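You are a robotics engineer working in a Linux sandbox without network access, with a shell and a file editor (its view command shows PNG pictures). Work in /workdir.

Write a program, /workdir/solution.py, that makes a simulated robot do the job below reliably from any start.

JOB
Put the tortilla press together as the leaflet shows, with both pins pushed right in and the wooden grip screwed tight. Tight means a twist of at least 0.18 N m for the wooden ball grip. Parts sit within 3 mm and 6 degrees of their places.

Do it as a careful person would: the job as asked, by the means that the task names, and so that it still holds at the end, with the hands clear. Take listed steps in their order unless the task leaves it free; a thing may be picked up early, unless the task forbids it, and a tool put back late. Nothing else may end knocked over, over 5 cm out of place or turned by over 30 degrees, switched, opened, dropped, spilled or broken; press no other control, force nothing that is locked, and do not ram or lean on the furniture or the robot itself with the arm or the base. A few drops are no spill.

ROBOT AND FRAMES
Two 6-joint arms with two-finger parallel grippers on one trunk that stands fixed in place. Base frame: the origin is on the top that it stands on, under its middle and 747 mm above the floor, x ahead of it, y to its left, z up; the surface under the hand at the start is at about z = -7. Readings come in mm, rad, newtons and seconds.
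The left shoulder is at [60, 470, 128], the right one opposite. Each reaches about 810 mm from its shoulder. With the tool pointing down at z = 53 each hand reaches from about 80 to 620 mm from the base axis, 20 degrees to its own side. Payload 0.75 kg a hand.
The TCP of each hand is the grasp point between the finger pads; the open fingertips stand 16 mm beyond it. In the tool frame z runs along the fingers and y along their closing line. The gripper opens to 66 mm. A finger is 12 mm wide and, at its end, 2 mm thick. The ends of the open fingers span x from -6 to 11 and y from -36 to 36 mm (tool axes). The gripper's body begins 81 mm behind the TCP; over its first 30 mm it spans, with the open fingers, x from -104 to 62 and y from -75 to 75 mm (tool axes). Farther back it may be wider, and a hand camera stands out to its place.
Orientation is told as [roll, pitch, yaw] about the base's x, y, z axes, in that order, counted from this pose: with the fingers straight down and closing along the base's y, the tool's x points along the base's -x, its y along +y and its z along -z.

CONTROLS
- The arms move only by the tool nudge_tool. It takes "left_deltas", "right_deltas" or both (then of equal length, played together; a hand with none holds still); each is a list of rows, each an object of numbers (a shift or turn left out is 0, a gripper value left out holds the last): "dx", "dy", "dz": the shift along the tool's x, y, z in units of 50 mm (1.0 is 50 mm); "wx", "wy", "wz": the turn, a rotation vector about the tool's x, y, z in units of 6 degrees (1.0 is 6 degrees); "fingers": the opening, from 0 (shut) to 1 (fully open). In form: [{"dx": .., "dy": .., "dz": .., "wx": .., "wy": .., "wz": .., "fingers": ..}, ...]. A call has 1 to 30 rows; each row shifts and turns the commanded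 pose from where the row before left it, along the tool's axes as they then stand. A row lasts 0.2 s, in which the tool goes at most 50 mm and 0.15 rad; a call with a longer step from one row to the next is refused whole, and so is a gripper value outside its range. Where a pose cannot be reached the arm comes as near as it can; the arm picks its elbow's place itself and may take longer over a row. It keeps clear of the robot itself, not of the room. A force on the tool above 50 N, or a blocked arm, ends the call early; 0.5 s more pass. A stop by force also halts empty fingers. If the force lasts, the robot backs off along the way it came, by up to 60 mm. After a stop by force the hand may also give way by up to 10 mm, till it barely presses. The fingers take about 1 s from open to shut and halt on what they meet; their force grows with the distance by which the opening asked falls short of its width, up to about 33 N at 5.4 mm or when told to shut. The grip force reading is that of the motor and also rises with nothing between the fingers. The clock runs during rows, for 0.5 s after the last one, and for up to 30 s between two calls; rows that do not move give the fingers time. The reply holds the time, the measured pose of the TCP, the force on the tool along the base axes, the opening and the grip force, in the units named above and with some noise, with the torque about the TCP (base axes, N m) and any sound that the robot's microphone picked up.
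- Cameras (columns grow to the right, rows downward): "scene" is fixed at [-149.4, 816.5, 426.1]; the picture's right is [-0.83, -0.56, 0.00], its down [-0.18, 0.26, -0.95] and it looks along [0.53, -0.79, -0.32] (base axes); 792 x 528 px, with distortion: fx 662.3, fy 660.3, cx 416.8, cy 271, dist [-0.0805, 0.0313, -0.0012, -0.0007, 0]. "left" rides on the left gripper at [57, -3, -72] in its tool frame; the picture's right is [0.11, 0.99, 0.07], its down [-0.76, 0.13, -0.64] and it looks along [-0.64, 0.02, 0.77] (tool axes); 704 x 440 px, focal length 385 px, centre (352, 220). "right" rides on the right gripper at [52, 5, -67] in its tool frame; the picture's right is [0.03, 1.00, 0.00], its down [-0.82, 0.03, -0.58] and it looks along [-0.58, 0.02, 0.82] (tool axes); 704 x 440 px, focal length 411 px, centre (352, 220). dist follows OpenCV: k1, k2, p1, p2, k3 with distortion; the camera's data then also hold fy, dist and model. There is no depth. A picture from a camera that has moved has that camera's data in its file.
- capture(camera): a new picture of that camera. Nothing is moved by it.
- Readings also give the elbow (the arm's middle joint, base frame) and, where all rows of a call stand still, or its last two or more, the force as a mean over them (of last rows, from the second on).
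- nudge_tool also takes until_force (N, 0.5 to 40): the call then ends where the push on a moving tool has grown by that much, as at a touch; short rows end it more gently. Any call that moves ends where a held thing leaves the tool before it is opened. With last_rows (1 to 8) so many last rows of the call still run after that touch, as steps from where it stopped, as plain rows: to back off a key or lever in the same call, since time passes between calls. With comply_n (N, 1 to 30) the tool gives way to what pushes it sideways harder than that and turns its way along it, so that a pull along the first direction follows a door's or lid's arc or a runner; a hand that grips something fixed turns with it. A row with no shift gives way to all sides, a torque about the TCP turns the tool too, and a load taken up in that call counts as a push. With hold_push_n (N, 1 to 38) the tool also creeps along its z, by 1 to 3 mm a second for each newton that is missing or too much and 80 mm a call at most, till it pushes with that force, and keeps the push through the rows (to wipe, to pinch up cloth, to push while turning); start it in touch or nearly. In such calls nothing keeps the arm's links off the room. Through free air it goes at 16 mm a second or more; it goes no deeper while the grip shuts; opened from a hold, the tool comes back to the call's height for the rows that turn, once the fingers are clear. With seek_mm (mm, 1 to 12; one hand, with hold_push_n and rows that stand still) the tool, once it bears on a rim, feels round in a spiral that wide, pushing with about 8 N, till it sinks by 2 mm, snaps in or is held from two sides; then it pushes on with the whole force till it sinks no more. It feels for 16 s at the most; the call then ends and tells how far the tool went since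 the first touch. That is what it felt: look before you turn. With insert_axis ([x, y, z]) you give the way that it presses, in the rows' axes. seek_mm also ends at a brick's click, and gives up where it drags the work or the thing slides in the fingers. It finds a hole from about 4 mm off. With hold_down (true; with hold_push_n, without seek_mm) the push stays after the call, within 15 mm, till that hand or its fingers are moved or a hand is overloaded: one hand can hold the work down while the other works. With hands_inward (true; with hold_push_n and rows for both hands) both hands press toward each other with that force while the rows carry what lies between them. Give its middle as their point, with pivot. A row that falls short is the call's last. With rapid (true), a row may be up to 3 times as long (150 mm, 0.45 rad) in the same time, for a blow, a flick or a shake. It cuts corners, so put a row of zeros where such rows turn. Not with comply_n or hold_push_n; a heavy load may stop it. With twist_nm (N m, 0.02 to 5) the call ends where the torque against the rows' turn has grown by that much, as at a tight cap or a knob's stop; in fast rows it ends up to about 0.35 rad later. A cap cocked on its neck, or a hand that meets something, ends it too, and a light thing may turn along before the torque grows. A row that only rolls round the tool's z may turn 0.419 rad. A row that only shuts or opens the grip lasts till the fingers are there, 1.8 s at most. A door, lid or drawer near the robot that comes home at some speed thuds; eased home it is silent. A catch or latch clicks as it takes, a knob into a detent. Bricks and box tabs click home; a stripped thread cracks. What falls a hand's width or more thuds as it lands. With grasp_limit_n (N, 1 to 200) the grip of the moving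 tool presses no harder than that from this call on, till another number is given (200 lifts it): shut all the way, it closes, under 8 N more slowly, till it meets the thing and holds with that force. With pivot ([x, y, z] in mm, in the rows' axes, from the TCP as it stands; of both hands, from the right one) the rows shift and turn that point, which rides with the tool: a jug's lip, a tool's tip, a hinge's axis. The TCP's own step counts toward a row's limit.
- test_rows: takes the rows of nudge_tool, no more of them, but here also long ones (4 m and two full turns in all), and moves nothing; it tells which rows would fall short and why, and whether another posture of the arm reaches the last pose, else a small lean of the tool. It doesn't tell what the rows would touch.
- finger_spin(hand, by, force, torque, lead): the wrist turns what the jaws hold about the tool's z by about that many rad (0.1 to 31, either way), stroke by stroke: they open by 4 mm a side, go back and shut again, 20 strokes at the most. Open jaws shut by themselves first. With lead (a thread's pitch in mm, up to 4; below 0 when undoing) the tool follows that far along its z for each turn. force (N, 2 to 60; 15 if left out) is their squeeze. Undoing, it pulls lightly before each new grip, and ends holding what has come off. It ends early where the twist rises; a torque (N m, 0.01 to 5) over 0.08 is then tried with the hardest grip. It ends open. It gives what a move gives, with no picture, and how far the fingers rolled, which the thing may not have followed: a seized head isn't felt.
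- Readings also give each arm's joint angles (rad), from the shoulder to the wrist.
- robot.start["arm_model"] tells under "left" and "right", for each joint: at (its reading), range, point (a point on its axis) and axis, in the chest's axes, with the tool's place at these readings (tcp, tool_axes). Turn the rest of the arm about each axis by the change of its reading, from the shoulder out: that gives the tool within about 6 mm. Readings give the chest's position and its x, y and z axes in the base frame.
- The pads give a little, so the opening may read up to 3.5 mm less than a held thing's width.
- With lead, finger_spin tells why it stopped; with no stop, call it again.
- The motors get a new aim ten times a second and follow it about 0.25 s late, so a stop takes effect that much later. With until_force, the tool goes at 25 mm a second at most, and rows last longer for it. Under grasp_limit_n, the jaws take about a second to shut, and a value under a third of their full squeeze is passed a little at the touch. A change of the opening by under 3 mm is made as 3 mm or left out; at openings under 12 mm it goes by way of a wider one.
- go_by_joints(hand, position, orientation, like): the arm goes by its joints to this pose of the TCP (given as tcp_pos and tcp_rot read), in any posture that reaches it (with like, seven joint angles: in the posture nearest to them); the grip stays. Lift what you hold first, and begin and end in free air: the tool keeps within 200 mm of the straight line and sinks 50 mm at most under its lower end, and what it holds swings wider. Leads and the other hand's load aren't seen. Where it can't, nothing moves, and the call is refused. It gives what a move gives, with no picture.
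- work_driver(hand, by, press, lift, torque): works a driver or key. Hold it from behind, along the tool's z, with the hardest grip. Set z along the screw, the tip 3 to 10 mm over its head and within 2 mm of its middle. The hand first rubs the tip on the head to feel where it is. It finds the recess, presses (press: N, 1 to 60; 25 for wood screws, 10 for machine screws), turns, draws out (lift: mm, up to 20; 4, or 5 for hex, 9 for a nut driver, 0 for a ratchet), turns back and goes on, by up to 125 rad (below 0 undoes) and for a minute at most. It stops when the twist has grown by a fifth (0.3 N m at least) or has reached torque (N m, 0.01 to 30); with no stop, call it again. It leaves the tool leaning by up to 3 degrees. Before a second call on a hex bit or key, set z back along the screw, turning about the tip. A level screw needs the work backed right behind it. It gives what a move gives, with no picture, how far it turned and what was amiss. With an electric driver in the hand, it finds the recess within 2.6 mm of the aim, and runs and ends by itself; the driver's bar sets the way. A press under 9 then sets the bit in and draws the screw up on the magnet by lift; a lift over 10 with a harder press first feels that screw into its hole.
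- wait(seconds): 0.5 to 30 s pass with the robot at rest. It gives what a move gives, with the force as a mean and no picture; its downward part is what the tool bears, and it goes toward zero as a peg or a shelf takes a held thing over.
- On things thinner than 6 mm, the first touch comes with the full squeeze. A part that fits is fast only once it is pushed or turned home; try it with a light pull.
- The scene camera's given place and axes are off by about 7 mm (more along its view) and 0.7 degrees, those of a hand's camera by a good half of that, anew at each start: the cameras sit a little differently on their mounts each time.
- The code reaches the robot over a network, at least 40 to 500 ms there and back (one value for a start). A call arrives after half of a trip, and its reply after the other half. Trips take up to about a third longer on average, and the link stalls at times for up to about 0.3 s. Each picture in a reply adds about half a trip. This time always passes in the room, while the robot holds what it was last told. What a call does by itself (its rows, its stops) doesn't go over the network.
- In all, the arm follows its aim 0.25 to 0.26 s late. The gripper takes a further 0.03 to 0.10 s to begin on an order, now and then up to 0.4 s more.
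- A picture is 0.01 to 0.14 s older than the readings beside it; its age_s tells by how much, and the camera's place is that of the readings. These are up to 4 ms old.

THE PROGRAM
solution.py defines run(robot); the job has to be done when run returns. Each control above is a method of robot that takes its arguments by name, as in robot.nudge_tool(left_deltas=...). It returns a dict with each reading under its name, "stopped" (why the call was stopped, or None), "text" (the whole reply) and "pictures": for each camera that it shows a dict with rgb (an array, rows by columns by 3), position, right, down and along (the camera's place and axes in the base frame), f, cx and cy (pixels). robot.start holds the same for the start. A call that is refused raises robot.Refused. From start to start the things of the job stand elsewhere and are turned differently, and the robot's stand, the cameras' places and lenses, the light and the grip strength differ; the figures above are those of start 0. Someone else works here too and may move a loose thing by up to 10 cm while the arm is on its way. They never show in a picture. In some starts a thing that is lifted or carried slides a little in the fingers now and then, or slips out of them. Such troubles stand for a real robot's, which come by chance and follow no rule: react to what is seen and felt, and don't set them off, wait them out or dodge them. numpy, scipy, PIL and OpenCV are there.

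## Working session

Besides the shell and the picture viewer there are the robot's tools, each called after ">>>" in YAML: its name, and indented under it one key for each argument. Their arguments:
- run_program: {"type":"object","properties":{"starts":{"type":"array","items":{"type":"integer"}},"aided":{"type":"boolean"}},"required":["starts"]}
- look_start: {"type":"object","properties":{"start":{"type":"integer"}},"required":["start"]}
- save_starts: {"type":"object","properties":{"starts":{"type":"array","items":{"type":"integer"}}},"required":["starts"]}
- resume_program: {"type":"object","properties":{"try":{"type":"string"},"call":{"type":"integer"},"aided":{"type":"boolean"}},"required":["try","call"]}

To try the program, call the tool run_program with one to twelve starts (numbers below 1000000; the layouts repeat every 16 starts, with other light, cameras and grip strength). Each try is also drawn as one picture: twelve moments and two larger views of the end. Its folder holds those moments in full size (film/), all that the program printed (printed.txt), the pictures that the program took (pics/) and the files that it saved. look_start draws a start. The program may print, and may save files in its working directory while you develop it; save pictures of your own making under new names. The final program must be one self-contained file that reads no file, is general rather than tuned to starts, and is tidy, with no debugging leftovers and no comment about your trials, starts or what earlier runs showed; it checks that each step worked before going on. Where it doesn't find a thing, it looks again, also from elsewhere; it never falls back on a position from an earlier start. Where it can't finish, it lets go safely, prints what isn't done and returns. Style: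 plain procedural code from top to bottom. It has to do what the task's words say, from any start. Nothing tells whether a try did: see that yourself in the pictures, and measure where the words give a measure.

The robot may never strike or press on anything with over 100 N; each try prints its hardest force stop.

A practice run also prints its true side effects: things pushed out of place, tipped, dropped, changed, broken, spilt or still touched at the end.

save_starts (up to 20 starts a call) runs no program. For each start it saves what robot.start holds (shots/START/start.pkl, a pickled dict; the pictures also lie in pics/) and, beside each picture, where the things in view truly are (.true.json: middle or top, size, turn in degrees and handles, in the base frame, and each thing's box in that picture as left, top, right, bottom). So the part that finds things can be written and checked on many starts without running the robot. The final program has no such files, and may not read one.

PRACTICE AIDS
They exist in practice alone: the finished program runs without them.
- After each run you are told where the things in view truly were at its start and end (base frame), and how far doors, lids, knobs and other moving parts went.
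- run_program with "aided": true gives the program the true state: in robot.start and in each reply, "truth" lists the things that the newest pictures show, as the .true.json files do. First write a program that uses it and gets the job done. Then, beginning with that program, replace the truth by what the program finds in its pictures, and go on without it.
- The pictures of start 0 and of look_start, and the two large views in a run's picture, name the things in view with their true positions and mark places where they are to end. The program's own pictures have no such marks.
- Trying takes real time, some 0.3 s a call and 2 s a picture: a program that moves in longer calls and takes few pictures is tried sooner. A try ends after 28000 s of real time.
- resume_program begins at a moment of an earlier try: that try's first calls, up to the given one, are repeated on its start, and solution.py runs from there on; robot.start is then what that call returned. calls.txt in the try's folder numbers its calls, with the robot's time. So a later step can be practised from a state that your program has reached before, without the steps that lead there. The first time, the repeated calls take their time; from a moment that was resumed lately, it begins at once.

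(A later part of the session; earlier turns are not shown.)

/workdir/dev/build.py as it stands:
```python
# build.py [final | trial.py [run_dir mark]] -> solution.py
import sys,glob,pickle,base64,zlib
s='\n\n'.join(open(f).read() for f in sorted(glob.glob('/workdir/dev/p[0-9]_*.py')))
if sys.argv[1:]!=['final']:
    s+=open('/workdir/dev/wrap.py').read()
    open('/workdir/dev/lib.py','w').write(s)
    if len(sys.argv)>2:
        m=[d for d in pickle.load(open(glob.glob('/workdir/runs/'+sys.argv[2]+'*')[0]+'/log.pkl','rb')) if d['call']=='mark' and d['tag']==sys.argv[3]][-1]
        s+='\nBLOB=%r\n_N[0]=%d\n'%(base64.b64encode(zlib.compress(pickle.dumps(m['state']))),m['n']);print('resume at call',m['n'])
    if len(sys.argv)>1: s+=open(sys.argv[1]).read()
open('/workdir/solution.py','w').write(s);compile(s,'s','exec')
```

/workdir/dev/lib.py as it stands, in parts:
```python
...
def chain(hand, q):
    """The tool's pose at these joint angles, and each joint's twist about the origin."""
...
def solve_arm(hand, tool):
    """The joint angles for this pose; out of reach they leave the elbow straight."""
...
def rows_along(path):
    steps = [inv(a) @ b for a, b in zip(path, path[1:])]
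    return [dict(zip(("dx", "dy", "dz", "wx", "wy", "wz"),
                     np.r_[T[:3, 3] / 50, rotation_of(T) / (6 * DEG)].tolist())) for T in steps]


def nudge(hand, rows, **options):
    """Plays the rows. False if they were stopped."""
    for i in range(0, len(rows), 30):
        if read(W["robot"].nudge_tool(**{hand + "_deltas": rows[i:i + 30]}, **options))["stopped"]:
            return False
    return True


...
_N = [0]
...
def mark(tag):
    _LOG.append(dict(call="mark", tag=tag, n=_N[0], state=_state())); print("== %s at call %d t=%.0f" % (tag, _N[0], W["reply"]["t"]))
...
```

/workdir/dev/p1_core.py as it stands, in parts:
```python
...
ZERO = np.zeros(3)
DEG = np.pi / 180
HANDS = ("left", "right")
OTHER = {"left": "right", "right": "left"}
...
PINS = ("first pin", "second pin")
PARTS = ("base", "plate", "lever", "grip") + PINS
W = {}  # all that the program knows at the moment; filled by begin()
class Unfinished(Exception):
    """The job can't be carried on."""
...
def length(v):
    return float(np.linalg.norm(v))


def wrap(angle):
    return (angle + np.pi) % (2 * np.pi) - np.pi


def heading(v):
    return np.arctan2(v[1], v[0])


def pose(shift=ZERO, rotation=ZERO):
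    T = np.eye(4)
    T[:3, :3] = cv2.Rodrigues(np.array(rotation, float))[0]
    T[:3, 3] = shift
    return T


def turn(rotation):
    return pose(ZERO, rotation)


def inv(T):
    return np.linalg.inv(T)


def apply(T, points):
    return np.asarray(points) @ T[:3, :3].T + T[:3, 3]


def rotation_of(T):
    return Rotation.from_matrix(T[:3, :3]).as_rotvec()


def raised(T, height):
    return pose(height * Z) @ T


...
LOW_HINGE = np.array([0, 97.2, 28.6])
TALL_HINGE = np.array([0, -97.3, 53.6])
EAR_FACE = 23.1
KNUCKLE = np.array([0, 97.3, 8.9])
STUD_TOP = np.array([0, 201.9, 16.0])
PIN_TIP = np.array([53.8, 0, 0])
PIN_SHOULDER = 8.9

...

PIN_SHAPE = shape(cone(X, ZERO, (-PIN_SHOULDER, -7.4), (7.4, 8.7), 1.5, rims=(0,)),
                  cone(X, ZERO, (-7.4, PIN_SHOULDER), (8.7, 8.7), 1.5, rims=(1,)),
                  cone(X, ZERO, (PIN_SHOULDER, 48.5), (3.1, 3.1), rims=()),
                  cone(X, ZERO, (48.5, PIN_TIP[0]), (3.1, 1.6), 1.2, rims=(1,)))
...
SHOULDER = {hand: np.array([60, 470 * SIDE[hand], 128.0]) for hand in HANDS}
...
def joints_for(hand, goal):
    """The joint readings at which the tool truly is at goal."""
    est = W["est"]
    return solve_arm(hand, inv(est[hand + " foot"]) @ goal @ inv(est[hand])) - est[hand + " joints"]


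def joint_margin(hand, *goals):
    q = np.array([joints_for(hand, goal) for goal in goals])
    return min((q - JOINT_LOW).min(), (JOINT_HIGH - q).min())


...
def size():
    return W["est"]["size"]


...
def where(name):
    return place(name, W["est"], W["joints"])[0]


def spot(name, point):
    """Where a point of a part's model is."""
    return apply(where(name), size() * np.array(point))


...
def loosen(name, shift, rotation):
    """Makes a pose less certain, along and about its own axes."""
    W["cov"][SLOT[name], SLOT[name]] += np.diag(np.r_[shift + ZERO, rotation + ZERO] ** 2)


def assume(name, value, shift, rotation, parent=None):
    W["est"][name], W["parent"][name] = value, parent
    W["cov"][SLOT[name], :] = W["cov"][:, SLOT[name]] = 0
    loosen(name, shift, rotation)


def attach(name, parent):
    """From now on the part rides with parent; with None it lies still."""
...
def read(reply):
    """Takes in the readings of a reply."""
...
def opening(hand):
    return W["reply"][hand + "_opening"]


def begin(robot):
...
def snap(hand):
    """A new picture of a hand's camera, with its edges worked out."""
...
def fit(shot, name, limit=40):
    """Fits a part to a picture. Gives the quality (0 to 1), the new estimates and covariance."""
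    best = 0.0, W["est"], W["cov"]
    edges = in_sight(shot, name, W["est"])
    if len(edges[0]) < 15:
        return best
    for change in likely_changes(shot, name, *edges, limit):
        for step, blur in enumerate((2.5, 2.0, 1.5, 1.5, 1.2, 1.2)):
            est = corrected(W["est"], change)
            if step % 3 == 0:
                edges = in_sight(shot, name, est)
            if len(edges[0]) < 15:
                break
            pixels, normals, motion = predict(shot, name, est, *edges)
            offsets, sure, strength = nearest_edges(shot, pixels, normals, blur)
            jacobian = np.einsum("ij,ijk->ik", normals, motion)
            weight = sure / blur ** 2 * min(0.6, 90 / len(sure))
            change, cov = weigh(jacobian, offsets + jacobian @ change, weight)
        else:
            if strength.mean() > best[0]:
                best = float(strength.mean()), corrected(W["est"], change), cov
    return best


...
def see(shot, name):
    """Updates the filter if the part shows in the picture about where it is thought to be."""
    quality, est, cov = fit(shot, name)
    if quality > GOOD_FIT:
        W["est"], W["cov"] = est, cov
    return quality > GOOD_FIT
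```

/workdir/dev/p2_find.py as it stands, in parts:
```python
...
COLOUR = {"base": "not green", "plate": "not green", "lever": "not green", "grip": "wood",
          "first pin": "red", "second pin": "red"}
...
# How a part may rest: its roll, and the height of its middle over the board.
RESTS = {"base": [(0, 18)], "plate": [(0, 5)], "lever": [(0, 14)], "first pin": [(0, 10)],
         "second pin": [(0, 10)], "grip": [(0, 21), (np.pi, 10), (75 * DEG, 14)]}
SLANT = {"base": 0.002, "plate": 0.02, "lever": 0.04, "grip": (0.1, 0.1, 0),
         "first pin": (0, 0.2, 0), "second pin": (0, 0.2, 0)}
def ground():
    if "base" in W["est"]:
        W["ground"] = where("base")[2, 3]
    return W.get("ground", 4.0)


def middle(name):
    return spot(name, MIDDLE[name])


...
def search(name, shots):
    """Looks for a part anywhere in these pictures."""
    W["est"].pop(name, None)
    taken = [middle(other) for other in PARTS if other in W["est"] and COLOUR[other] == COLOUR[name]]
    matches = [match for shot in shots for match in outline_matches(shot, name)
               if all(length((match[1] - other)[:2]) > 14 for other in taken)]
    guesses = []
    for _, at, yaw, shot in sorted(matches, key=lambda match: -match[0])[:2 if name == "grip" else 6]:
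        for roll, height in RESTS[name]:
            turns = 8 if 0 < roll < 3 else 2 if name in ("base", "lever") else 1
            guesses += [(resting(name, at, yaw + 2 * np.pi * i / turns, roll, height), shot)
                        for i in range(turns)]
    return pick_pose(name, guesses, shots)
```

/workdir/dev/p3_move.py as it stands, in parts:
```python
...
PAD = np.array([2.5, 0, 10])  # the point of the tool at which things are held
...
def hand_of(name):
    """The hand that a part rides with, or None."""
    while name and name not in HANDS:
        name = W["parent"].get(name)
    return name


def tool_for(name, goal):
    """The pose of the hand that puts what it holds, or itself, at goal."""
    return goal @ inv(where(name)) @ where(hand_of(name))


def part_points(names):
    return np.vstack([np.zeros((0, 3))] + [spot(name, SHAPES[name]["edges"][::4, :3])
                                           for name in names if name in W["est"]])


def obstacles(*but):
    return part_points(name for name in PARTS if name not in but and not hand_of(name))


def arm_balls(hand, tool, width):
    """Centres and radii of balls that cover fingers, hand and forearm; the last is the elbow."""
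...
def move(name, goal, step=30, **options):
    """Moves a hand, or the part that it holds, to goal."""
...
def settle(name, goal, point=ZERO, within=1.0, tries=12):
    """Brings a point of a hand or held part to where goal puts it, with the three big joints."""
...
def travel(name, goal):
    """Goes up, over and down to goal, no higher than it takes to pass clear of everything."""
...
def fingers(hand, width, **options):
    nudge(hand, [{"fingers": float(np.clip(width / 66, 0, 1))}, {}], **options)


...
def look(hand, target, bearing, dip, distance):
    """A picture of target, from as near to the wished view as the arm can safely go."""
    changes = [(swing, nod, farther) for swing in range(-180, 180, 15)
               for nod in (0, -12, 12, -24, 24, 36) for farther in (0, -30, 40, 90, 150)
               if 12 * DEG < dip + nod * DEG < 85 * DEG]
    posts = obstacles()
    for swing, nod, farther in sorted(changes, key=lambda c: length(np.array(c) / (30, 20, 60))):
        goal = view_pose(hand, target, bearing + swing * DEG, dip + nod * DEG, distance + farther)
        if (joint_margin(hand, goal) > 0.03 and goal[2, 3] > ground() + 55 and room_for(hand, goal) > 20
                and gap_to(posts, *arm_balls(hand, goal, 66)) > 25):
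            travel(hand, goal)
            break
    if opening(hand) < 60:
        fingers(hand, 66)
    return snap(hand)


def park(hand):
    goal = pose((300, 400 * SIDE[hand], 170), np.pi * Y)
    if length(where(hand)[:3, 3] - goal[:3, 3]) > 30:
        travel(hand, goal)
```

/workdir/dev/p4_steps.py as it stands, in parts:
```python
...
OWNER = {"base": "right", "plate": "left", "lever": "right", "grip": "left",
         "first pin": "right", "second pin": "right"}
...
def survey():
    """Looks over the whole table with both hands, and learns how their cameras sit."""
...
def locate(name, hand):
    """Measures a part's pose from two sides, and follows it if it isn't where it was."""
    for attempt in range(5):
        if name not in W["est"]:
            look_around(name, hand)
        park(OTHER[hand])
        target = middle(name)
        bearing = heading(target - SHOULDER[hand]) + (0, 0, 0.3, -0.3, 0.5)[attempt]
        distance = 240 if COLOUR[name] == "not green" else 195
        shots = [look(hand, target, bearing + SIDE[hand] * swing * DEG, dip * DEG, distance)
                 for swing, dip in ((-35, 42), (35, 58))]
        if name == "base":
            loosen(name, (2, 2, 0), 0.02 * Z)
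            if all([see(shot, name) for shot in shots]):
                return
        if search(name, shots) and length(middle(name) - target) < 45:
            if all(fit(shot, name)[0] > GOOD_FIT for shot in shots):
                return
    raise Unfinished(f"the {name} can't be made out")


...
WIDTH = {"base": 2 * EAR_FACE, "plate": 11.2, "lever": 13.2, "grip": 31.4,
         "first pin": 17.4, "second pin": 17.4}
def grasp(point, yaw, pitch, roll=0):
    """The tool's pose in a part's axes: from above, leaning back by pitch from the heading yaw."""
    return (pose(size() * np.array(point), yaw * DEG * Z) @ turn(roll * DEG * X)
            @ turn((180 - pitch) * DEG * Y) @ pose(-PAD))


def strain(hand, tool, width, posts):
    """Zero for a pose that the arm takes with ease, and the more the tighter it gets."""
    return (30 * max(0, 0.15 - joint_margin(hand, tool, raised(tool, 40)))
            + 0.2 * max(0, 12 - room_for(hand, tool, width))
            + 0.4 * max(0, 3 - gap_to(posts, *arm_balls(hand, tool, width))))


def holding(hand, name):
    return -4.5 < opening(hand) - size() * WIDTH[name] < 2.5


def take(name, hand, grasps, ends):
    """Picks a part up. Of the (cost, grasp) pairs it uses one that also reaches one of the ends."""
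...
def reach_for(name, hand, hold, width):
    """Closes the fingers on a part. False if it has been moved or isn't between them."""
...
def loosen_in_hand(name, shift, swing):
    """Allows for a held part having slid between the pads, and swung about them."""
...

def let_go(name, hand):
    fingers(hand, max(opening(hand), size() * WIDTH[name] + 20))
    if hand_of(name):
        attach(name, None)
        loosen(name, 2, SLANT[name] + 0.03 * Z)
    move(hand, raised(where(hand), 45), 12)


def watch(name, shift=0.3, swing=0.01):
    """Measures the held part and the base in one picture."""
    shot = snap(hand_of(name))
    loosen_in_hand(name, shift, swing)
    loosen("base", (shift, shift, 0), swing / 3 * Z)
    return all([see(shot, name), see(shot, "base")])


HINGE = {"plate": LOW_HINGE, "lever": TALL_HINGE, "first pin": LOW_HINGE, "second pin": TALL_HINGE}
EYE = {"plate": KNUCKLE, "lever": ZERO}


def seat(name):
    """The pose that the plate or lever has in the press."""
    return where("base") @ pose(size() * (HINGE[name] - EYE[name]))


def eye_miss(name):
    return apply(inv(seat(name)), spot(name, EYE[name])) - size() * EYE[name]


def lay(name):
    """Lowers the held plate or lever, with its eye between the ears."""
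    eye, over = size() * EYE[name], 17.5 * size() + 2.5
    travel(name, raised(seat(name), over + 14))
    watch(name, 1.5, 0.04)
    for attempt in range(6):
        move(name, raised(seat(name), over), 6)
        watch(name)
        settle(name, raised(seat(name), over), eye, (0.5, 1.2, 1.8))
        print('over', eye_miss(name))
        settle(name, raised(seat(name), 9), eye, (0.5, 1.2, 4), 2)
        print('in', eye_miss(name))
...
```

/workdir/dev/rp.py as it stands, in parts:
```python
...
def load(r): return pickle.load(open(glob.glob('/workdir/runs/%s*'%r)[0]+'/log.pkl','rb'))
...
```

View /tmp/m.png

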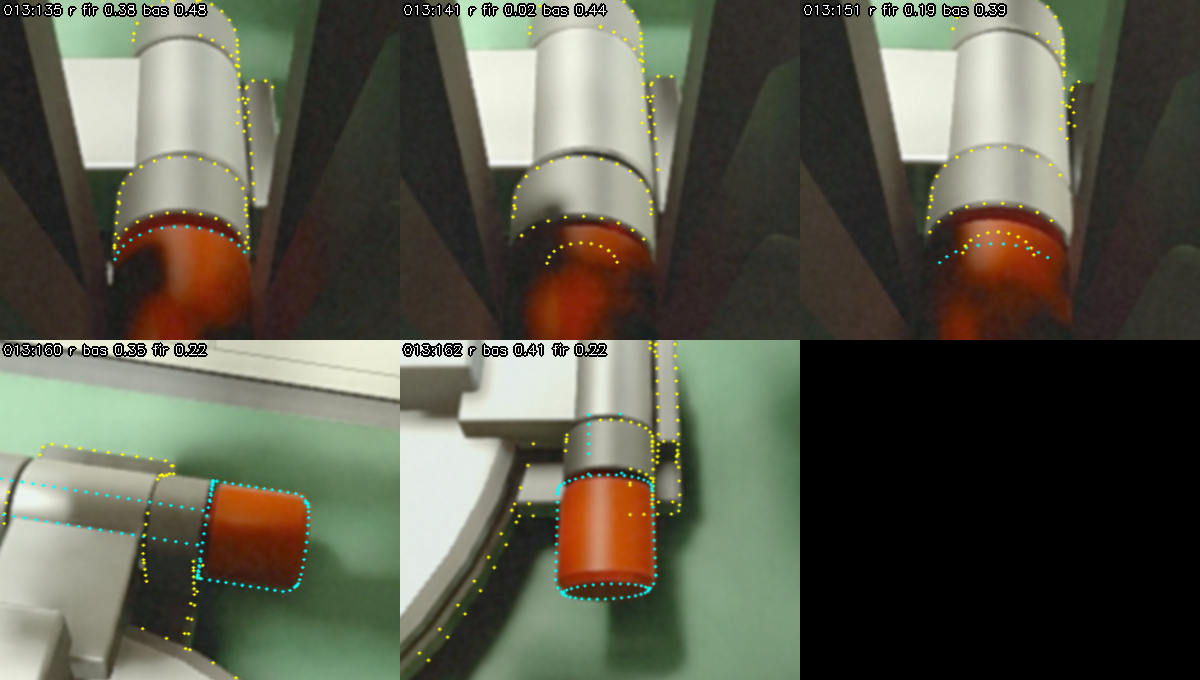

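```bash
cd /workdir
python3 - <<'E'
s=open('dev/p1_core.py').read()
s=s.replace("PIN_SHOULDER = 8.9","PIN_SHOULDER = 9.9").replace("(-PIN_SHOULDER, -7.4)","(-8.9, -7.4)").replace("(-7.4, PIN_SHOULDER)","(-7.4, 8.9)").replace("(PIN_SHOULDER, 48.5)","(8.9, 48.5)")
s=s.replace('''    if len(edges[0]) < 15:
        return best''','''    if len(edges[0]) < (50 if name == "base" else 15):
        return best''')
open('dev/p1_core.py','w').write(s)
s=open('dev/p2_find.py').read()
s=s.replace('''    W["est"].pop(name, None)
    taken = [middle(other) for other in PARTS if other in W["est"] and COLOUR[other] == COLOUR[name]]
''','''    taken = [middle(other) for other in PINS if name in PINS and other != name and other in W["est"]]
''')
s=s.replace('''    if "base" in W["est"]:
        W["ground"] = where("base")[2, 3]
    return W.get("ground", 4.0)''','''    return where("base")[2, 3] if "base" in W["est"] else 4.0''')
s=s.replace('''"plate": [(0, 5)], "lever": [(0, 14)], "first pin": [(0, 10)],
         "second pin": [(0, 10)], "grip"''','''"plate": [(0, 5)], "lever": [(0, 13)], "first pin": [(0, 10)],
         "second pin": [(0, 10)], "grip"''')
open('dev/p2_find.py','w').write(s)
s=open('dev/p3_move.py').read()
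s=s.replace('''    posts = obstacles()
    for swing''','''    posts = obstacles()
    others, radii = arm_balls(OTHER[hand], where(OTHER[hand]), opening(OTHER[hand]))
    for swing''')
s=s.replace('''        if (joint_margin(hand, goal) > 0.03 and''','''        sight = np.linspace((goal @ W["est"][hand + " camera"])[:3, 3], target, 12)[:-3, None]
        if (joint_margin(hand, goal) > 0.03 and''')
s=s.replace('''goal, 66)) > 25):''','''goal, 66)) > 25
                and (np.linalg.norm(sight - others, axis=2) - radii).min() > 5):''')
open('dev/p3_move.py','w').write(s)
s=open('dev/p4_steps.py').read()
s=s.replace('''    for attempt in range(5):
        if name not in W["est"]:
''','''    found = name in W["est"]
    for attempt in range(5):
        if not found:
''').replace('''        if search(name, shots) and length(middle(name) - target) < 45:''','''        found = search(name, shots)
        if found and length(middle(name) - target) < 45:''')
s=s[:s.index("def let_go(")]
s+='''def let_go(name, hand):
    fingers(hand, max(opening(hand), size() * WIDTH[name] + 13))
    if hand_of(name):
        attach(name, None)
        loosen(name, 2, SLANT[name] + 0.03 * Z)
    move(hand, raised(where(hand), 45), 12)


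def watch(name, shift=0.4, swing=0.015, both=False):
    """Measures the held part and the base, with its hand's camera or with both."""
    hand = hand_of(name)
    loosen_in_hand(name, shift, swing)
    loosen("base", (shift, shift, 0), swing / 3 * Z)
    shots = [snap(eye) for eye in ((OTHER[hand], hand) if both else (hand,))]
    return all([any([see(shot, part) for shot in shots]) for part in (name, "base")])


def observe(hand, target, dip=35, distance=210, swing=0):
    return look(hand, target, heading(target - SHOULDER[hand]) + swing * DEG, dip * DEG, distance)


HINGE = {"plate": LOW_HINGE, "lever": TALL_HINGE, "first pin": LOW_HINGE, "second pin": TALL_HINGE}
EYE = {"plate": KNUCKLE, "lever": ZERO}


def seat(name):
    """The pose that the plate or lever has in the press."""
    return where("base") @ pose(size() * (HINGE[name] - EYE[name]))


def eye_miss(name):
    return apply(inv(seat(name)), spot(name, EYE[name])) - size() * EYE[name]


def lower_between_ears(name):
    """Lowers the held plate or lever till it lies in the press. False if it doesn't get there."""
    hand, eye, over = hand_of(name), size() * EYE[name], 17.5 * size() + 2.5
    travel(name, raised(seat(name), over + 10))
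    observe(OTHER[hand], spot("base", HINGE[name]))
    watch(name, 2, 0.05, True)
    for attempt in range(6):
        move(name, raised(seat(name), over), 6)
        settle(name, raised(seat(name), over), eye, (0.5, 1.2, 1.8))
        settle(name, raised(seat(name), 9), eye, (0.5, 1.2, 4), 2)
        print('in', eye_miss(name))
        watch(name, 0.6, 0.04, True)
        print('seen', eye_miss(name))
        if eye_miss(name)[2] < 14 and abs(eye_miss(name)[0]) < 2:
            move(name, raised(seat(name), 4), 3)
            settle(name, raised(seat(name), 1.5), eye, (1.5, 0.7, 1.5), 8)
            print('down', eye_miss(name), W['reply'][hand + '_ft_force'])
            return True
    return False


def lay(name):
    hand = OWNER[name]
    point, toward_eye = ((0, 6, 16), 90) if name == "plate" else ((0, 108, -0.5), -90)
    grasps = [(abs(pitch) / 30 + (yaw != toward_eye), grasp(point, yaw, pitch))
              for yaw in (90, -90) for pitch in (0, 15, 30, -15, -30)]
    take(name, hand, grasps, [seat(name)])
    mark(name + ' held')
    lower_between_ears(name)
    let_go(name, hand)
    for eye in (OTHER[hand], hand):
        shot = snap(eye)
        see(shot, name)
        see(shot, "base")
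    attach(name, "base")
    print('laid', eye_miss(name), rotation_of(inv(seat(name)) @ where(name)) / DEG)


# ---------------------------------------------------------------- making room and reach

STUD = TALL_HINGE + STUD_TOP


def in_base_axes(states, points):
    """The points' level coordinates in the axes of a base at each of the states (x, y, yaw)."""
    turned = ((points[:, 0] - states[:, :1] + 1j * (points[:, 1] - states[:, 1:2]))
              * np.exp(-1j * states[:, 2:])) / size()
    return turned.real, turned.imag


def crowding(states, posts):
    """By how many mm a base at each of the states is too near to other parts or the board's edge."""
    x, y = in_base_axes(states, posts)
    gap = np.minimum(np.hypot(x, y) - 81, np.hypot(x, abs(y) - 92) - 30).min(1, initial=99)
    on_board = abs(apply(inv(W["board"]), states * [1, 1, 0])[:, :2]) + 90 * size() - W["board size"]
    return (8 - gap).clip(0) + on_board.clip(0).sum(1)


def awkwardness(states, posts, whole):
    """By how many mm reach and room fall short, for the plate alone or for the whole job."""
    needs = [("left", ZERO, 570)]
    if whole:
        needs = [("left", STUD, 540), ("right", ZERO, 570), ("right", LOW_HINGE + 33 * X, 600)]
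    short = 0
    for hand, point, reach in needs:
        x, y = in_base_axes(states, SHOULDER[hand][None])
        short += (size() * np.hypot(x - point[0], y - point[1])[:, 0] - reach).clip(0)
    if whole:
        x, y = in_base_axes(states, posts[posts[:, 2] > ground() + 12])
        short += np.minimum(112 - abs(x), 28 - abs(y - LOW_HINGE[1])).max(1, initial=0)
        short += (abs(wrap(states[:, 2] + 80 * DEG)) / DEG - 30).clip(0) * 2
    return short


def base_state():
    T = where("base")
    return np.array([*T[:2, 3], heading(T[:3, 0])])


def slide_path(start, change):
    """States along a slide that shifts early and turns late."""
    t = np.linspace(0, 1, 9)[1:, None]
    return start + change * np.c_[np.minimum(1, 1.6 * t), np.minimum(1, 1.6 * t), t ** 1.5]


def plan_slide(whole):
    """The change of the base's state that suits the work best; None if it is well where it is."""
    start = base_state()
    posts = part_points(name for name in PARTS[1:] if not W["parent"].get(name))[::2]
    if awkwardness(start[None], posts, whole)[0] < 10:
        return None
    changes = np.mgrid[-160:161:10, -200:201:10, -180:180:10].reshape(3, -1).T * [1, 1, DEG]
    changes = changes[(abs(wrap(start[2] + changes[:, 2] + 80 * DEG)) < 0.7) if whole
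                      else changes[:, 2] == 0]
    cost = (awkwardness(start + changes, posts, whole) + crowding(start + changes, posts)
            + 0.05 * np.linalg.norm(changes * [1, 1, 80], axis=1))
    best = min(np.argsort(cost)[:300],
               key=lambda i: cost[i] + 0.5 * crowding(slide_path(start, changes[i]), posts).max())
    return changes[best] if abs(changes[best]).max() > 0 else None


def slide_base(change):
    """Takes the base by a pair of its ears and slides it over the board."""
    states = slide_path(base_state(), change)
    path = [where("base")] + [pose((x, y, ground() + 1), yaw * Z) for x, y, yaw in states]
    posts, plans = obstacles("base", "plate"), []
    for hand in HANDS:
        for hinge in (TALL_HINGE, LOW_HINGE):
            for yaw, pitch in ((yaw, pitch) for yaw in (90, -90) for pitch in (0, 20, -20)):
                hold = grasp(hinge + Z, yaw, pitch)
                rolls = [joints_for(hand, T @ hold)[5] for T in path]
                cost = max(strain(hand, T @ hold, 66, posts) for T in path) + abs(pitch) / 40
                plans.append((cost + 9 * (abs(np.diff(rolls)).max() > 2) + (hinge is LOW_HINGE), hand, hold))
    cost, hand, hold = min(plans, key=lambda plan: plan[0])
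    print('slide', base_state() / [1, 1, DEG], change / [1, 1, DEG], hand, cost)
    park(OTHER[hand])
    height = ground()
    if reach_for("base", hand, hold, 66):
        for T in path[1:] + path[-1:]:
            move("base", T, 8)
            print(base_state() / [1, 1, DEG], where('base')[2, 3] - height, W['reply'][hand + '_ft_force'], opening(hand))
            if not holding(hand, "base"):
                break
    x, y, yaw = base_state()
    assume("base", pose((x, y, height), yaw * Z), (5, 5, 1), SLANT["base"] + 0.05 * Z)
    let_go("base", hand)
    locate("base", hand)
    locate("base", OTHER[hand])


def make_room(whole):
    for _ in range(4):
        change = plan_slide(whole)
        if change is None:
            return
        slide_base(change)


# ---------------------------------------------------------------- the pins

def pin_pose(name, out, roll=0):
    """A pin on its hinge's axis, that far short of being right in."""
    return where("base") @ pose(size() * (HINGE[name] + (EAR_FACE + PIN_SHOULDER) * X) + out * X,
                                np.pi * Z) @ turn(roll * DEG * X)


def tip_miss(name):
    """Where the pin's tip is from its place, in the base's axes."""
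    return apply(inv(pin_pose(name, 0) @ pose(size() * PIN_TIP, np.pi * Z)), spot(name, PIN_TIP))


def push_in(name):
    """Guides the held pin through its hinge. False if it doesn't get through."""
    hand, free, tip = hand_of(name), size() * (PIN_TIP[0] - PIN_SHOULDER), size() * PIN_TIP
    roll = min((0, 15, -15, 30, -30), key=lambda roll: abs(roll) / 40 + strain(
        hand, tool_for(name, pin_pose(name, 0, roll)), 17, obstacles(*PARTS)))
    travel(name, raised(pin_pose(name, free + 14, roll), 3))
    watch(name, 1.5, 0.04)
    for attempt in range(5):
        move(name, pin_pose(name, free + 7, roll), 5)
        settle(name, pin_pose(name, free + 5, roll), tip, (3, 1.5, 1.5), 5)
        watch(name)
        settle(name, pin_pose(name, free + 2.5, roll), tip, (2, 0.8, 0.8))
        out, stalls = tip_miss(name)[0], 0
        print(_N[0], 'aimed', tip_miss(name), roll)
        while stalls < 2:
            step = min(out + 2, 6 if out > free - 18 else 10)
            move(name, pin_pose(name, out - step, roll), 3)
            watch(name, 0.8, 0.03)
            before, out = out, tip_miss(name)[0]
            print('  ', tip_miss(name), where('base')[:3, :3].T @ W['reply'][hand + '_ft_force'])
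            stalls = stalls + 1 if before - out < 0.3 * step else 0
            if out < 0.8 or (stalls and out < 2):
                return True
    return False


def set_pin(name):
    hand = OWNER[name]
    grasps = [(abs(pitch - 20) / 15, grasp((-1, 0, 0), 0, pitch)) for pitch in (12, 20, 28)]
    take(name, hand, grasps, [pin_pose(name, 0, roll) for roll in (0, 25, -25)])
    mark(name + ' held')
    if not push_in(name):
        raise Unfinished(f"the {name} doesn't go in")
    let_go(name, hand)
    assume(name, inv(where("base")) @ pin_pose(name, 0), (1, 0.4, 0.4), 0.01, "base")


# ---------------------------------------------------------------- the grip

def screw_grip():
    name, hand = "grip", "left"
    grasps = [(0, pose(25.5 * size() * Z, yaw * DEG * Z) @ turn(np.pi * Y) @ pose(-PAD * Z)) for yaw in range(0, 360, 30)]
    take(name, hand, grasps, [where("base") @ pose(size() * STUD)])
    mark('grip held')


def run(robot):
    begin(robot)
    survey()
    mark('surveyed')
    make_room(False)
    lay("plate")
    mark('plate')
    make_room(True)
    mark('room')
    set_pin("first pin")
    mark('first pin')
    lay("lever")
    mark('lever')
    set_pin("second pin")
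    mark('second pin')
    screw_grip()
'''
open('dev/p4_steps.py','w').write(s)
E
python3 dev/build.py
```

```text
(no output)
```

>>> run_program:
  starts: [0,18]
  aided: true

```text
start 0: the program ran to its end; ended at 400 s after 208 calls; force stops 0; side effects: press pin0 is still touched; picture: runs/014_start0/film.png
truly, at the start (base frame, mm): tortilla press base middle [298.0, -46.0, 34.0], turned -80.0 degrees; press top plate middle [251.0, 152.0, 15.0], turned 121.0 degrees; hinge pin middle [330.0, -316.0, 17.0], turned -80.0 degrees; press lever middle [335.0, -199.0, 22.0], turned 102.0 degrees; hinge pin middle [422.0, -388.0, 11.0], turned -157.0 degrees; wooden ball grip middle [351.0, 332.0, 20.0], turned -158.0 degrees; green drying board middle [313.0, -43.0, 5.0], turned -80.0 degrees
truly, at the end (base frame, mm): tortilla press base middle [297.0, -40.0, 34.0], turned -74.0 degrees; press top plate middle [311.0, -38.0, 34.0], turned -74.0 degrees; hinge pin middle [407.0, -67.0, 29.0], turned -76.0 degrees; press lever middle [335.0, -199.0, 22.0], turned 102.0 degrees; wooden ball grip middle [350.0, 332.0, 20.0], turned -158.0 degrees; green drying board middle [313.0, -43.0, 5.0], turned -80.0 degrees; tortilla press leaflet middle [567.0, 38.0, 125.0], turned -80.0 degrees
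== surveyed at call 23 t=60
== plate held at call 40 t=94
  [47] not seen: base 0.00
in [ 0.3 -0.1 10.1]
  [54] not seen: base 0.00
seen [-0.2  0.3 10.2]
down [1.2 0.3 2.5] [4.0, -10.7, -6.1]
laid [0.6 0.2 0.5] [-0.1 -0.2  0.5]
== plate at call 59 t=126
slide [286.2 -45.9 -79.9] [-10.  20.  20.] left 0.5
slide [287.4 -45.6 -80.5] [-20.  20.  20.] right 0.0
slide [286.4 -45.7 -80.3] [-10.  20.  20.] left 0.1967067476409748
slide [287.5 -46.5 -80.1] [-20.  20.  20.] right 0.0
== room at call 139 t=298
== first pin held at call 152 t=328
160 aimed [46.9  0.2 -0.6] 0
   [46.   1.7 -2.6] [ 5.9 -4.   0. ]
   [45.1  2.9 -0.4] [ 3.2 -0.5  0.3]
169 aimed [47.5 -0.4  0.5] 0
   [45.8 -0.4 -1.2] [ 5.6 -5.5  0.5]
   [45.9  2.4 -1.3] [ 6.1 -5.3  0.5]
179 aimed [47.2  0.6 -0.5] 0
   [46.   1.7 -1.6] [ 4.1 -5.4  0.2]
   [45.7  2.4 -1. ] [ 5.9 -5.1  0.3]
193 aimed [46.7 -0.4 -0.1] 0
   [45.9  2.3 -1.7] [ 5.  -5.1  0.5]
   [45.1  2.8 -0.4] [ 5.9 -5.9  0.1]
204 aimed [45.9 -0.8 -0.8] 0
   [46.   3.1 -2.8] [ 5.5 -5.3  0.8]
   [45.5  2.1 -0.2] [ 5.9 -3.2  0.3]
Traceback (most recent call last):
  File "solution.py", line 1328, in run
    try: (globals().get("trial") or _run)(spy)
         ~~~~~~~~~~~~~~~~~~~~~~~~~~~~~~~~^^^^^
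  File "solution.py", line 1259, in run
    set_pin("first pin")
    ~~~~~~~^^^^^^^^^^^^^
  File "solution.py", line 1236, in set_pin
    raise Unfinished(f"the {name} doesn't go in")
<run_path>.Unfinished: the first pin doesn't go in

== end at call 208 t=399
cpu 28 s

start 18: the program ran to its end; ended at 570 s after 305 calls; force stops 0; side effects: press knob is still touched; picture: runs/014_start18/film.png
truly, at the start (base frame, mm): tortilla press base middle [255.0, 41.0, 40.0], turned -100.0 degrees; press top plate middle [318.0, 270.0, 21.0], turned 157.0 degrees; hinge pin middle [173.0, -305.0, 17.0], turned 46.0 degrees; press lever middle [256.0, -132.0, 26.0], turned -62.0 degrees; hinge pin middle [313.0, -302.0, 17.0], turned -2.0 degrees; wooden ball grip middle [414.0, 377.0, 26.0], turned -169.0 degrees
truly, at the end (base frame, mm): tortilla press base middle [256.0, 44.0, 40.0], turned -98.0 degrees; press top plate middle [270.0, 46.0, 41.0], turned -100.0 degrees; hinge pin middle [157.0, 46.0, 62.0], turned -97.0 degrees; press lever middle [262.0, 44.0, 66.0], turned -97.0 degrees; wooden ball grip middle [409.0, 376.0, 57.0], turned -169.0 degrees; green drying board middle [264.0, 46.0, 11.0], turned -101.0 degrees; tortilla press leaflet middle [525.0, -15.0, 131.0], turned -102.0 degrees
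== surveyed at call 23 t=60
== plate held at call 41 t=94
  [48] not seen: base 0.00
in [-1.3 -1.7  7.5]
seen [-0.3 -1.2  6.9]
down [ 0.6 -0.4  1.6] [-3.7, 6.3, -1.9]
laid [-0.1 -0.4  0. ] [-0.7  0.9 -0.7]
== plate at call 67 t=132
slide [ 263.9   41.2 -101.9] [10.  0. 10.] left 0.0
  [70] not seen: base 0.13
slide [ 263.3   40.9 -101.2] [ 0.  0. 10.] right 0.0
slide [263.4  38.9 -99. ] [ 0.  0. 10.] left 0.0
slide [ 262.4   40.4 -100.7] [ 0. 10. 10.] right 0.0
== room at call 137 t=290
== first pin held at call 153 t=326
162 aimed [46.4  0.6 -0.3] 0
   [46.2  1.1 -3. ] [10.4 -3.4 -0. ]
   [45.8  1.5 -3. ] [ 9.2 -1.6  0.6]
175 aimed [45.9  0.   0.6] 0
   [46.1 -1.9 -5.4] [ 9.2 -3.8  0.9]
   [45.8 -1.3 -3.7] [11.8 -3.7  0.5]
186 aimed [47.6  0.6 -0.8] 0
   [41.8 -0.   1.4] [ 7.1 -3.5  0.3]
   [37.1  0.   1.1] [ 9.6 -3.8  1.5]
   [32.2 -0.2  1.1] [10.9 -4.   1.8]
   [23.5 -0.5  1.2] [10.  -5.1  1.8]
   [14.8 -0.1  1.3] [11.9 -4.8  2.7]
   [3.8 0.2 0.9] [13.2 -4.8  2.8]
   [0.4 0.1 2.4] [16.5 -5.7  4. ]
== first pin at call 202 t=391
== lever held at call 216 t=422
in [-0.5  0.  10.1]
seen [-1.2  0.2 10.5]
down [-0.3  0.   2. ] [0.8, 1.8, -0.7]
laid [ 0.2 -0.3  0.1] [0.2 1.6 0.7]
== lever at call 248 t=464
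== second pin held at call 264 t=502
273 aimed [47.8 -0.2 -0.4] 0
   [42.3 -0.1  1.1] [ 8.2 -0.7 -0. ]
   [36.1 -0.   1. ] [8.4 0.2 1.2]
   [29.5 -0.2  0.8] [8.8 1.1 0.8]
   [23.8 -0.5  0.5] [ 8.3 -0.1  0.5]
   [14.3 -0.4  1.4] [7.5 0.6 0.5]
   [ 3.3 -0.1  0.3] [ 8.5  0.7 -0. ]
   [0.8 0.1 2.2] [10.5 -0.7  1.8]
   [0.9 0.  2.6] [17.2 -1.3  4.4]
== second pin at call 291 t=542
== grip held at call 305 t=569
== end at call 305 t=569
cpu 39 s
```

```bash
cd /workdir; cat > dev/calls.py <<'E'
from rp import *
L=load(sys.argv[1]);a,b=map(int,sys.argv[2].split('-'))
for d in L:
    if a<=d['n']<=b and d['call'] not in('mark','start'):
        if d['call']=='capture': print(d['n'],'pic',d['kw']['camera'],[(f['name'],round(f['q'],2)) for f in d['fits']]);continue
        h=d['kw'].get('hand') or ('left' if 'left_deltas' in d['kw'] else 'right');R=d['kw'].get(h+'_deltas',[])
        print(d['n'],h[0],len(R),'f' if any('fingers' in r for r in R) else '',np.array(d[h+'_tcp_pos']),np.array(d[h+'_ft_force']),d[h+'_opening'],d['stopped'] or '')
E
python3 dev/calls.py 014_start0 60-73; python3 dev/rp.py 3 014_start0:158-164,176-184@322x135
```

```text
60 r 18  [ 311.  -393.6  170.4] [ 0.1  0.  -1.6] 65.9 
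61 l 7  [203.2 -73.4 110.7] [-4.9  9.5 -0.9] 23.6 
62 pic left [('base', 0.36)]
63 l 2 f [202.8 -74.7 110.9] [-0.8  1.   1.2] 65.9 
64 l 5  [203.3 -70.8  82. ] [  3.1 -10.5   1.5] 65.9 
65 l 4  [203.7 -70.6  66.3] [ 1.2 -1.2  2.3] 65.9 
66 l 1  [203.1 -70.   64.2] [ 1.2 -1.3  1.4] 65.9 
67 l 2 f [202.8 -69.8  62.3] [ 3.9 -6.7  8.7] 49.8 
68 l 2 f [202.4 -69.2  58.8] [ 1.8 -3.2  1.2] 58.7 
69 l 5  [200.7 -66.9 105.9] [ 0.8  0.  -2. ] 58.7 
70 l 20  [315.2  38.7 140.9] [ 3.7 -5.8  0.3] 58.7 
71 l 2 f [315.1  38.8 141. ] [ 2.3 -4.  -0.3] 65.7 
72 pic left [('base', 0.33)]
73 l 14  [237.6 -23.1 152. ] [-2.5  7.8 -1.6] 65.7 
```

View /tmp/m.png

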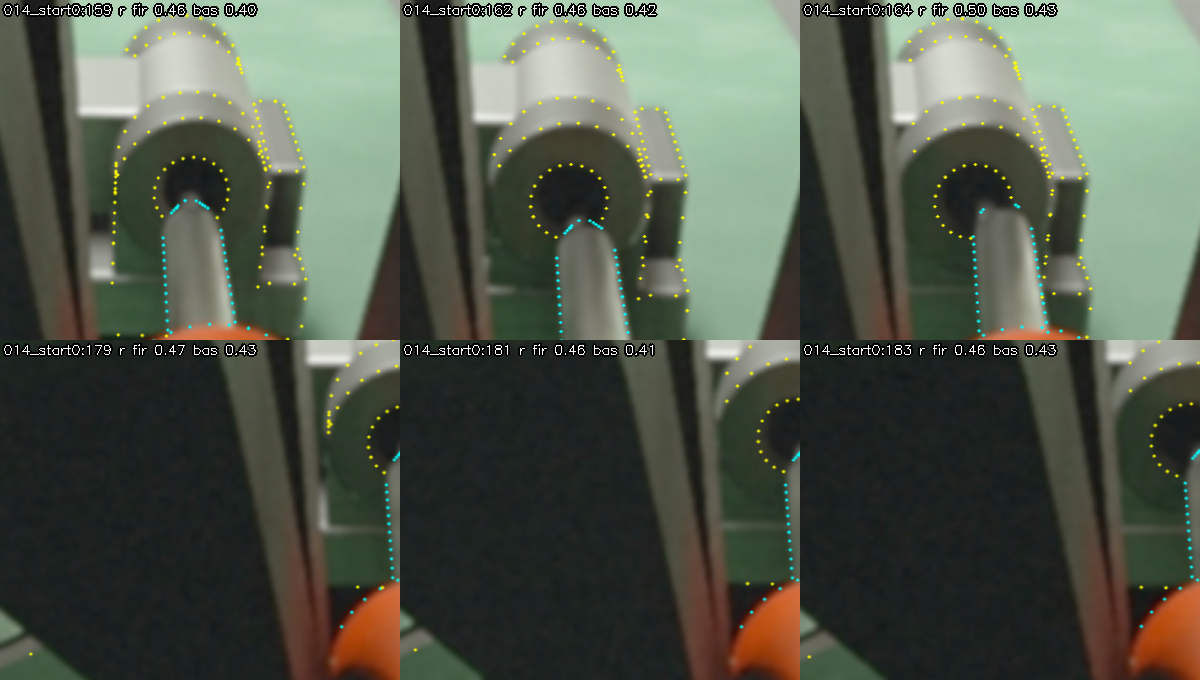

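```bash
cd /workdir/dev; cat > jt.py <<'E'
from rp import *
def table(run,h):
    L=load(run);tool=lambda r:pose(r[h+'_tcp_pos'],Rotation.from_euler('xyz',r[h+'_tcp_rot']).as_rotvec())@turn(np.pi*Y)
    C=tool(L[0]['start']);out=[]
    for d in L:
        if d['call']=='nudge_tool' and h+'_deltas' in d['kw']:
            R=d['kw'][h+'_deltas']
            for r in R: C=C@pose([50*r.get(k,0) for k in('dx','dy','dz')],[6*DEG*r.get(k,0) for k in('wx','wy','wz')])
            qc,qm=solve_arm(h,C),solve_arm(h,tool(d));F=np.array(d[h+'_ft_force']);M=np.array(d[h+'_ft_torque'])*1e3+np.cross(d[h+'_tcp_pos'],F)
            out.append(np.r_[d['n'],len(R),any('fingers' in r for r in R),qc,qm,-chain(h,qm)[1].T@np.r_[F,M]/1e3,d['t']])
    return np.array(out)
if __name__=='__main__':
    T=table(sys.argv[1],sys.argv[2]);a,b=int(sys.argv[3]),int(sys.argv[4]);f=lambda v,k=1e3:' '.join('%5.1f'%x for x in v*k);J=[0,1,2,4]
    for p,r in zip(T,T[1:]):
        if a<=r[0]<=b: print('%d %2d%s'%(r[0],r[1],' f'[int(r[2])]),'dc',f((r-p)[3:9][J]),'| dm',f((r-p)[9:15][J]),'| lead',f((r[3:9]-r[9:15])[J]),'| tau',' '.join('%5.2f'%x for x in r[15:21][J]))
E
python3 jt.py 014_start0 left 55 70;python3 jt.py 014_start0 right 153 183
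```

```text
55  4  dc -12.2 -37.4  45.1 -56.9 | dm  -0.2   3.1  20.5 -34.6 | lead  -4.5 -53.0   5.0 -15.4 | tau  0.52 -2.71  0.71  2.12
56  2f dc   0.0   0.0   0.0   0.0 | dm  -0.4 -15.0  -1.2  -4.3 | lead  -4.0 -37.9   6.1 -11.0 | tau  0.13  0.02  1.43  1.41
57  5  dc   1.3 -13.6 -135.1 144.6 | dm   0.9 -23.1 -102.3 122.7 | lead  -3.6 -28.5 -26.7  10.8 | tau -0.20 -1.13 -0.73 -0.15
61  7  dc  45.0  68.1 -71.2 157.9 | dm  31.7  54.1 -103.0 175.5 | lead   9.7 -14.4   5.1  -6.8 | tau  1.27 -0.62 -2.05 -2.04
63  2f dc   0.0   0.0   0.0   0.0 | dm   0.0   3.8  -6.8   0.2 | lead   9.7 -18.2  11.8  -7.0 | tau  0.30  0.59  0.08 -0.31
64  5  dc   2.5 -45.8 147.3 -117.4 | dm   4.1 -29.9 152.8 -122.7 | lead   8.0 -34.1   6.3  -1.6 | tau -0.25  1.25  2.65  2.12
65  4  dc -11.6  43.0  28.7 -31.8 | dm   0.5  12.3  29.4 -34.7 | lead  -4.1  -3.4   5.6   1.3 | tau -0.51  1.30  0.95  0.25
66  1  dc  -0.9   1.7   2.2  -0.0 | dm  -0.1   2.3   3.2  -0.4 | lead  -4.9  -3.9   4.6   1.7 | tau -0.53  0.85  0.75  0.32
67  2f dc   0.0   0.0   0.0   0.0 | dm   0.7   3.9  -0.2   0.8 | lead  -5.7  -7.8   4.8   0.9 | tau -1.10  4.96  3.90  1.11
68  2f dc   0.0   0.0   0.0   0.0 | dm  -2.1   7.0  -2.5   3.0 | lead  -3.5 -14.8   7.3  -2.1 | tau -0.48  0.86  1.12  0.66
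69  5  dc   2.7 -40.5 -133.5 139.4 | dm   0.0 -23.4 -112.6 135.1 | lead  -0.9 -31.9 -13.7   2.2 | tau -0.38 -1.01 -0.44  0.14
70 20  dc 285.1 -510.4 807.0 -619.2 | dm 276.1 -519.5 789.7 -619.3 | lead   8.1 -22.7   3.6   2.3 | tau -0.13  0.02  1.82  1.25
153  1  dc  -0.1 -17.4 -11.7  26.2 | dm  -0.7 -16.1 -15.4  28.5 | lead  -2.7  -8.0  -8.5   2.2 | tau -0.22 -0.96 -0.73  0.06
154 14  dc 473.8 536.5 -726.8  48.1 | dm 465.2 522.9 -725.0  53.5 | lead   5.8   5.6 -10.3  -3.2 | tau -0.37 -0.42 -1.62 -0.93
155  3  dc   3.1  18.2  43.5 -74.9 | dm   2.0  23.5  22.0 -67.1 | lead   6.9   0.3  11.2 -11.0 | tau -0.23  0.86  0.54  0.01
157  2  dc  14.1   9.1 -13.1  -0.2 | dm  18.6   6.6   1.8  -4.4 | lead   2.5   2.8  -3.8  -6.7 | tau -0.25 -0.64 -1.60 -0.83
158  2  dc   2.0   3.3  -8.2  -0.0 | dm  -0.5   3.8  -7.7   2.3 | lead   5.0   2.2  -4.2  -9.0 | tau -0.13 -0.38 -1.63 -0.94
160  2  dc   5.3   5.0  -7.7  -0.0 | dm   3.6   7.2  -8.1  -0.5 | lead   6.6   0.0  -3.7  -8.5 | tau -0.34 -0.21 -1.58 -1.02
161  3  dc  12.8   8.5 -15.6  -0.1 | dm   2.7   8.4  -8.7  -1.7 | lead  16.7   0.1 -10.6  -6.9 | tau  1.10 -0.61 -2.12 -1.14
163  3  dc  12.7   0.0  -9.9   0.0 | dm   8.6   4.8 -13.3  -4.5 | lead  20.7  -4.7  -7.2  -2.3 | tau  1.05 -0.10 -0.62 -0.35
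165  2  dc -17.8 -23.8  -4.0  27.7 | dm   1.7  -2.3  -6.2  30.1 | lead   1.3 -26.2  -5.1  -4.7 | tau -0.15 -1.51 -1.07 -0.19
166  2  dc  -5.5  19.9  -4.3   0.3 | dm  -0.7  -3.0  -5.6  -1.6 | lead  -3.6  -3.3  -3.8  -2.9 | tau -0.06 -0.49 -1.67 -0.94
167  2  dc  -2.9   7.1   6.8   0.1 | dm  -1.5   2.8  -0.9  -0.3 | lead  -5.0   1.1   4.0  -2.5 | tau  0.13  0.06 -0.19 -0.10
168  2  dc  -2.7   3.2   2.3   0.0 | dm  -0.5   4.3  -0.9   1.7 | lead  -7.2   0.1   7.2  -4.2 | tau  0.13  0.97  0.43 -0.08
170  2  dc  17.3  10.0 -19.8   0.1 | dm   1.5   6.0  -1.3  -2.3 | lead   8.6   4.1 -11.3  -1.8 | tau  0.70 -0.35 -2.19 -1.26
172  2  dc   8.9   7.5 -15.6   0.1 | dm   0.6   7.2 -11.9   1.9 | lead  16.9   4.4 -15.0  -3.6 | tau  0.93 -0.51 -2.37 -1.43
174  1  dc -16.5 -39.3  26.4  -0.8 | dm  -0.6  -1.6  -2.2   4.8 | lead   0.9 -33.3  13.7  -9.2 | tau  0.83 -0.51  1.00  0.98
175  2  dc  -2.7  -5.9   9.6   0.0 | dm  -0.4 -17.7  22.3 -11.9 | lead  -1.4 -21.5   1.0   2.7 | tau  0.41 -0.45  1.47  1.17
176  2  dc  -3.0  21.5  -7.3   0.2 | dm   0.9  -1.9   2.1  -4.2 | lead  -5.3   1.9  -8.4   7.1 | tau -0.10  0.34 -0.16 -0.27
177  2  dc  -4.3   8.0  -0.1   0.1 | dm  -2.4  10.0  -3.3  10.3 | lead  -7.2  -0.1  -5.2  -3.1 | tau -0.20 -0.23 -1.43 -0.96
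178  1  dc  -1.9   5.1  -8.6   0.0 | dm  -0.7   8.0 -16.1   7.7 | lead  -8.3  -3.0   2.3 -10.8 | tau -0.79 -0.40 -1.70 -1.09
180  3  dc  22.1   6.7  -9.6  -0.1 | dm   1.2   2.4   1.1 -11.3 | lead  12.5   1.3  -8.3   0.4 | tau  0.13 -0.49 -2.09 -1.24
182  3  dc  12.4   3.2 -11.9  -0.0 | dm   3.9   7.3 -16.0  10.0 | lead  21.0  -2.8  -4.2  -9.6 | tau  1.05 -0.46 -2.19 -1.23
```

```bash
cd /workdir; cat > dev/t_id.py <<'E'
def trial(robot):
    begin(robot);h='right'
    g=pose((380,-90,110))@turn(90*DEG*Z)@turn((np.pi-.35)*Y);move(h,g)
    Q=[W['joints'][h].copy()]
    def J(d,n=1,**k):
        d=np.array(d)*1e-3;nudge(h,rows_along([chain(h,Q[0]+d*i/n)[0] for i in range(n+1)]),**k);Q[0]=Q[0]+d
    def series(t,fs):
        E=[];q=W['joints'][h]
        for f in fs: f();E.append(W['joints'][h]-q)
        print(t)
        for j in (0,1,2,4): print(' ',j,' '.join('%.0f'%x for x in np.array(E)[:,j]*1e3))
    series('fingers',[lambda i=i:fingers(h,30+6*(i%2)) for i in range(10)])
    series('roll 20',[lambda i=i:J([0,0,0,0,0,20*(-1)**i]) for i in range(10)])
    series('roll 200',[lambda i=i:J([0,0,0,0,0,200*(-1)**i],3) for i in range(8)])
    series('waist 2',[lambda:J([2,0,0,0,0,0])]*16)
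    series('shoulder 3',[lambda:J([0,3,0,0,0,0])]*14)
    series('shoulder -3',[lambda:J([0,-3,0,0,0,0])]*18)
    series('elbow -3',[lambda:J([0,0,-3,0,0,0])]*14)
    series('elbow 3',[lambda:J([0,0,3,0,0,0])]*14)
    series('elbow -3 in 10 rows',[lambda:J([0,0,-3,0,0,0],10)]*14)
    series('elbow 3 until',[lambda:J([0,0,3,0,0,0],until_force=30)]*14)
E
python3 dev/build.py dev/t_id.py
```

```text
(no output)
```

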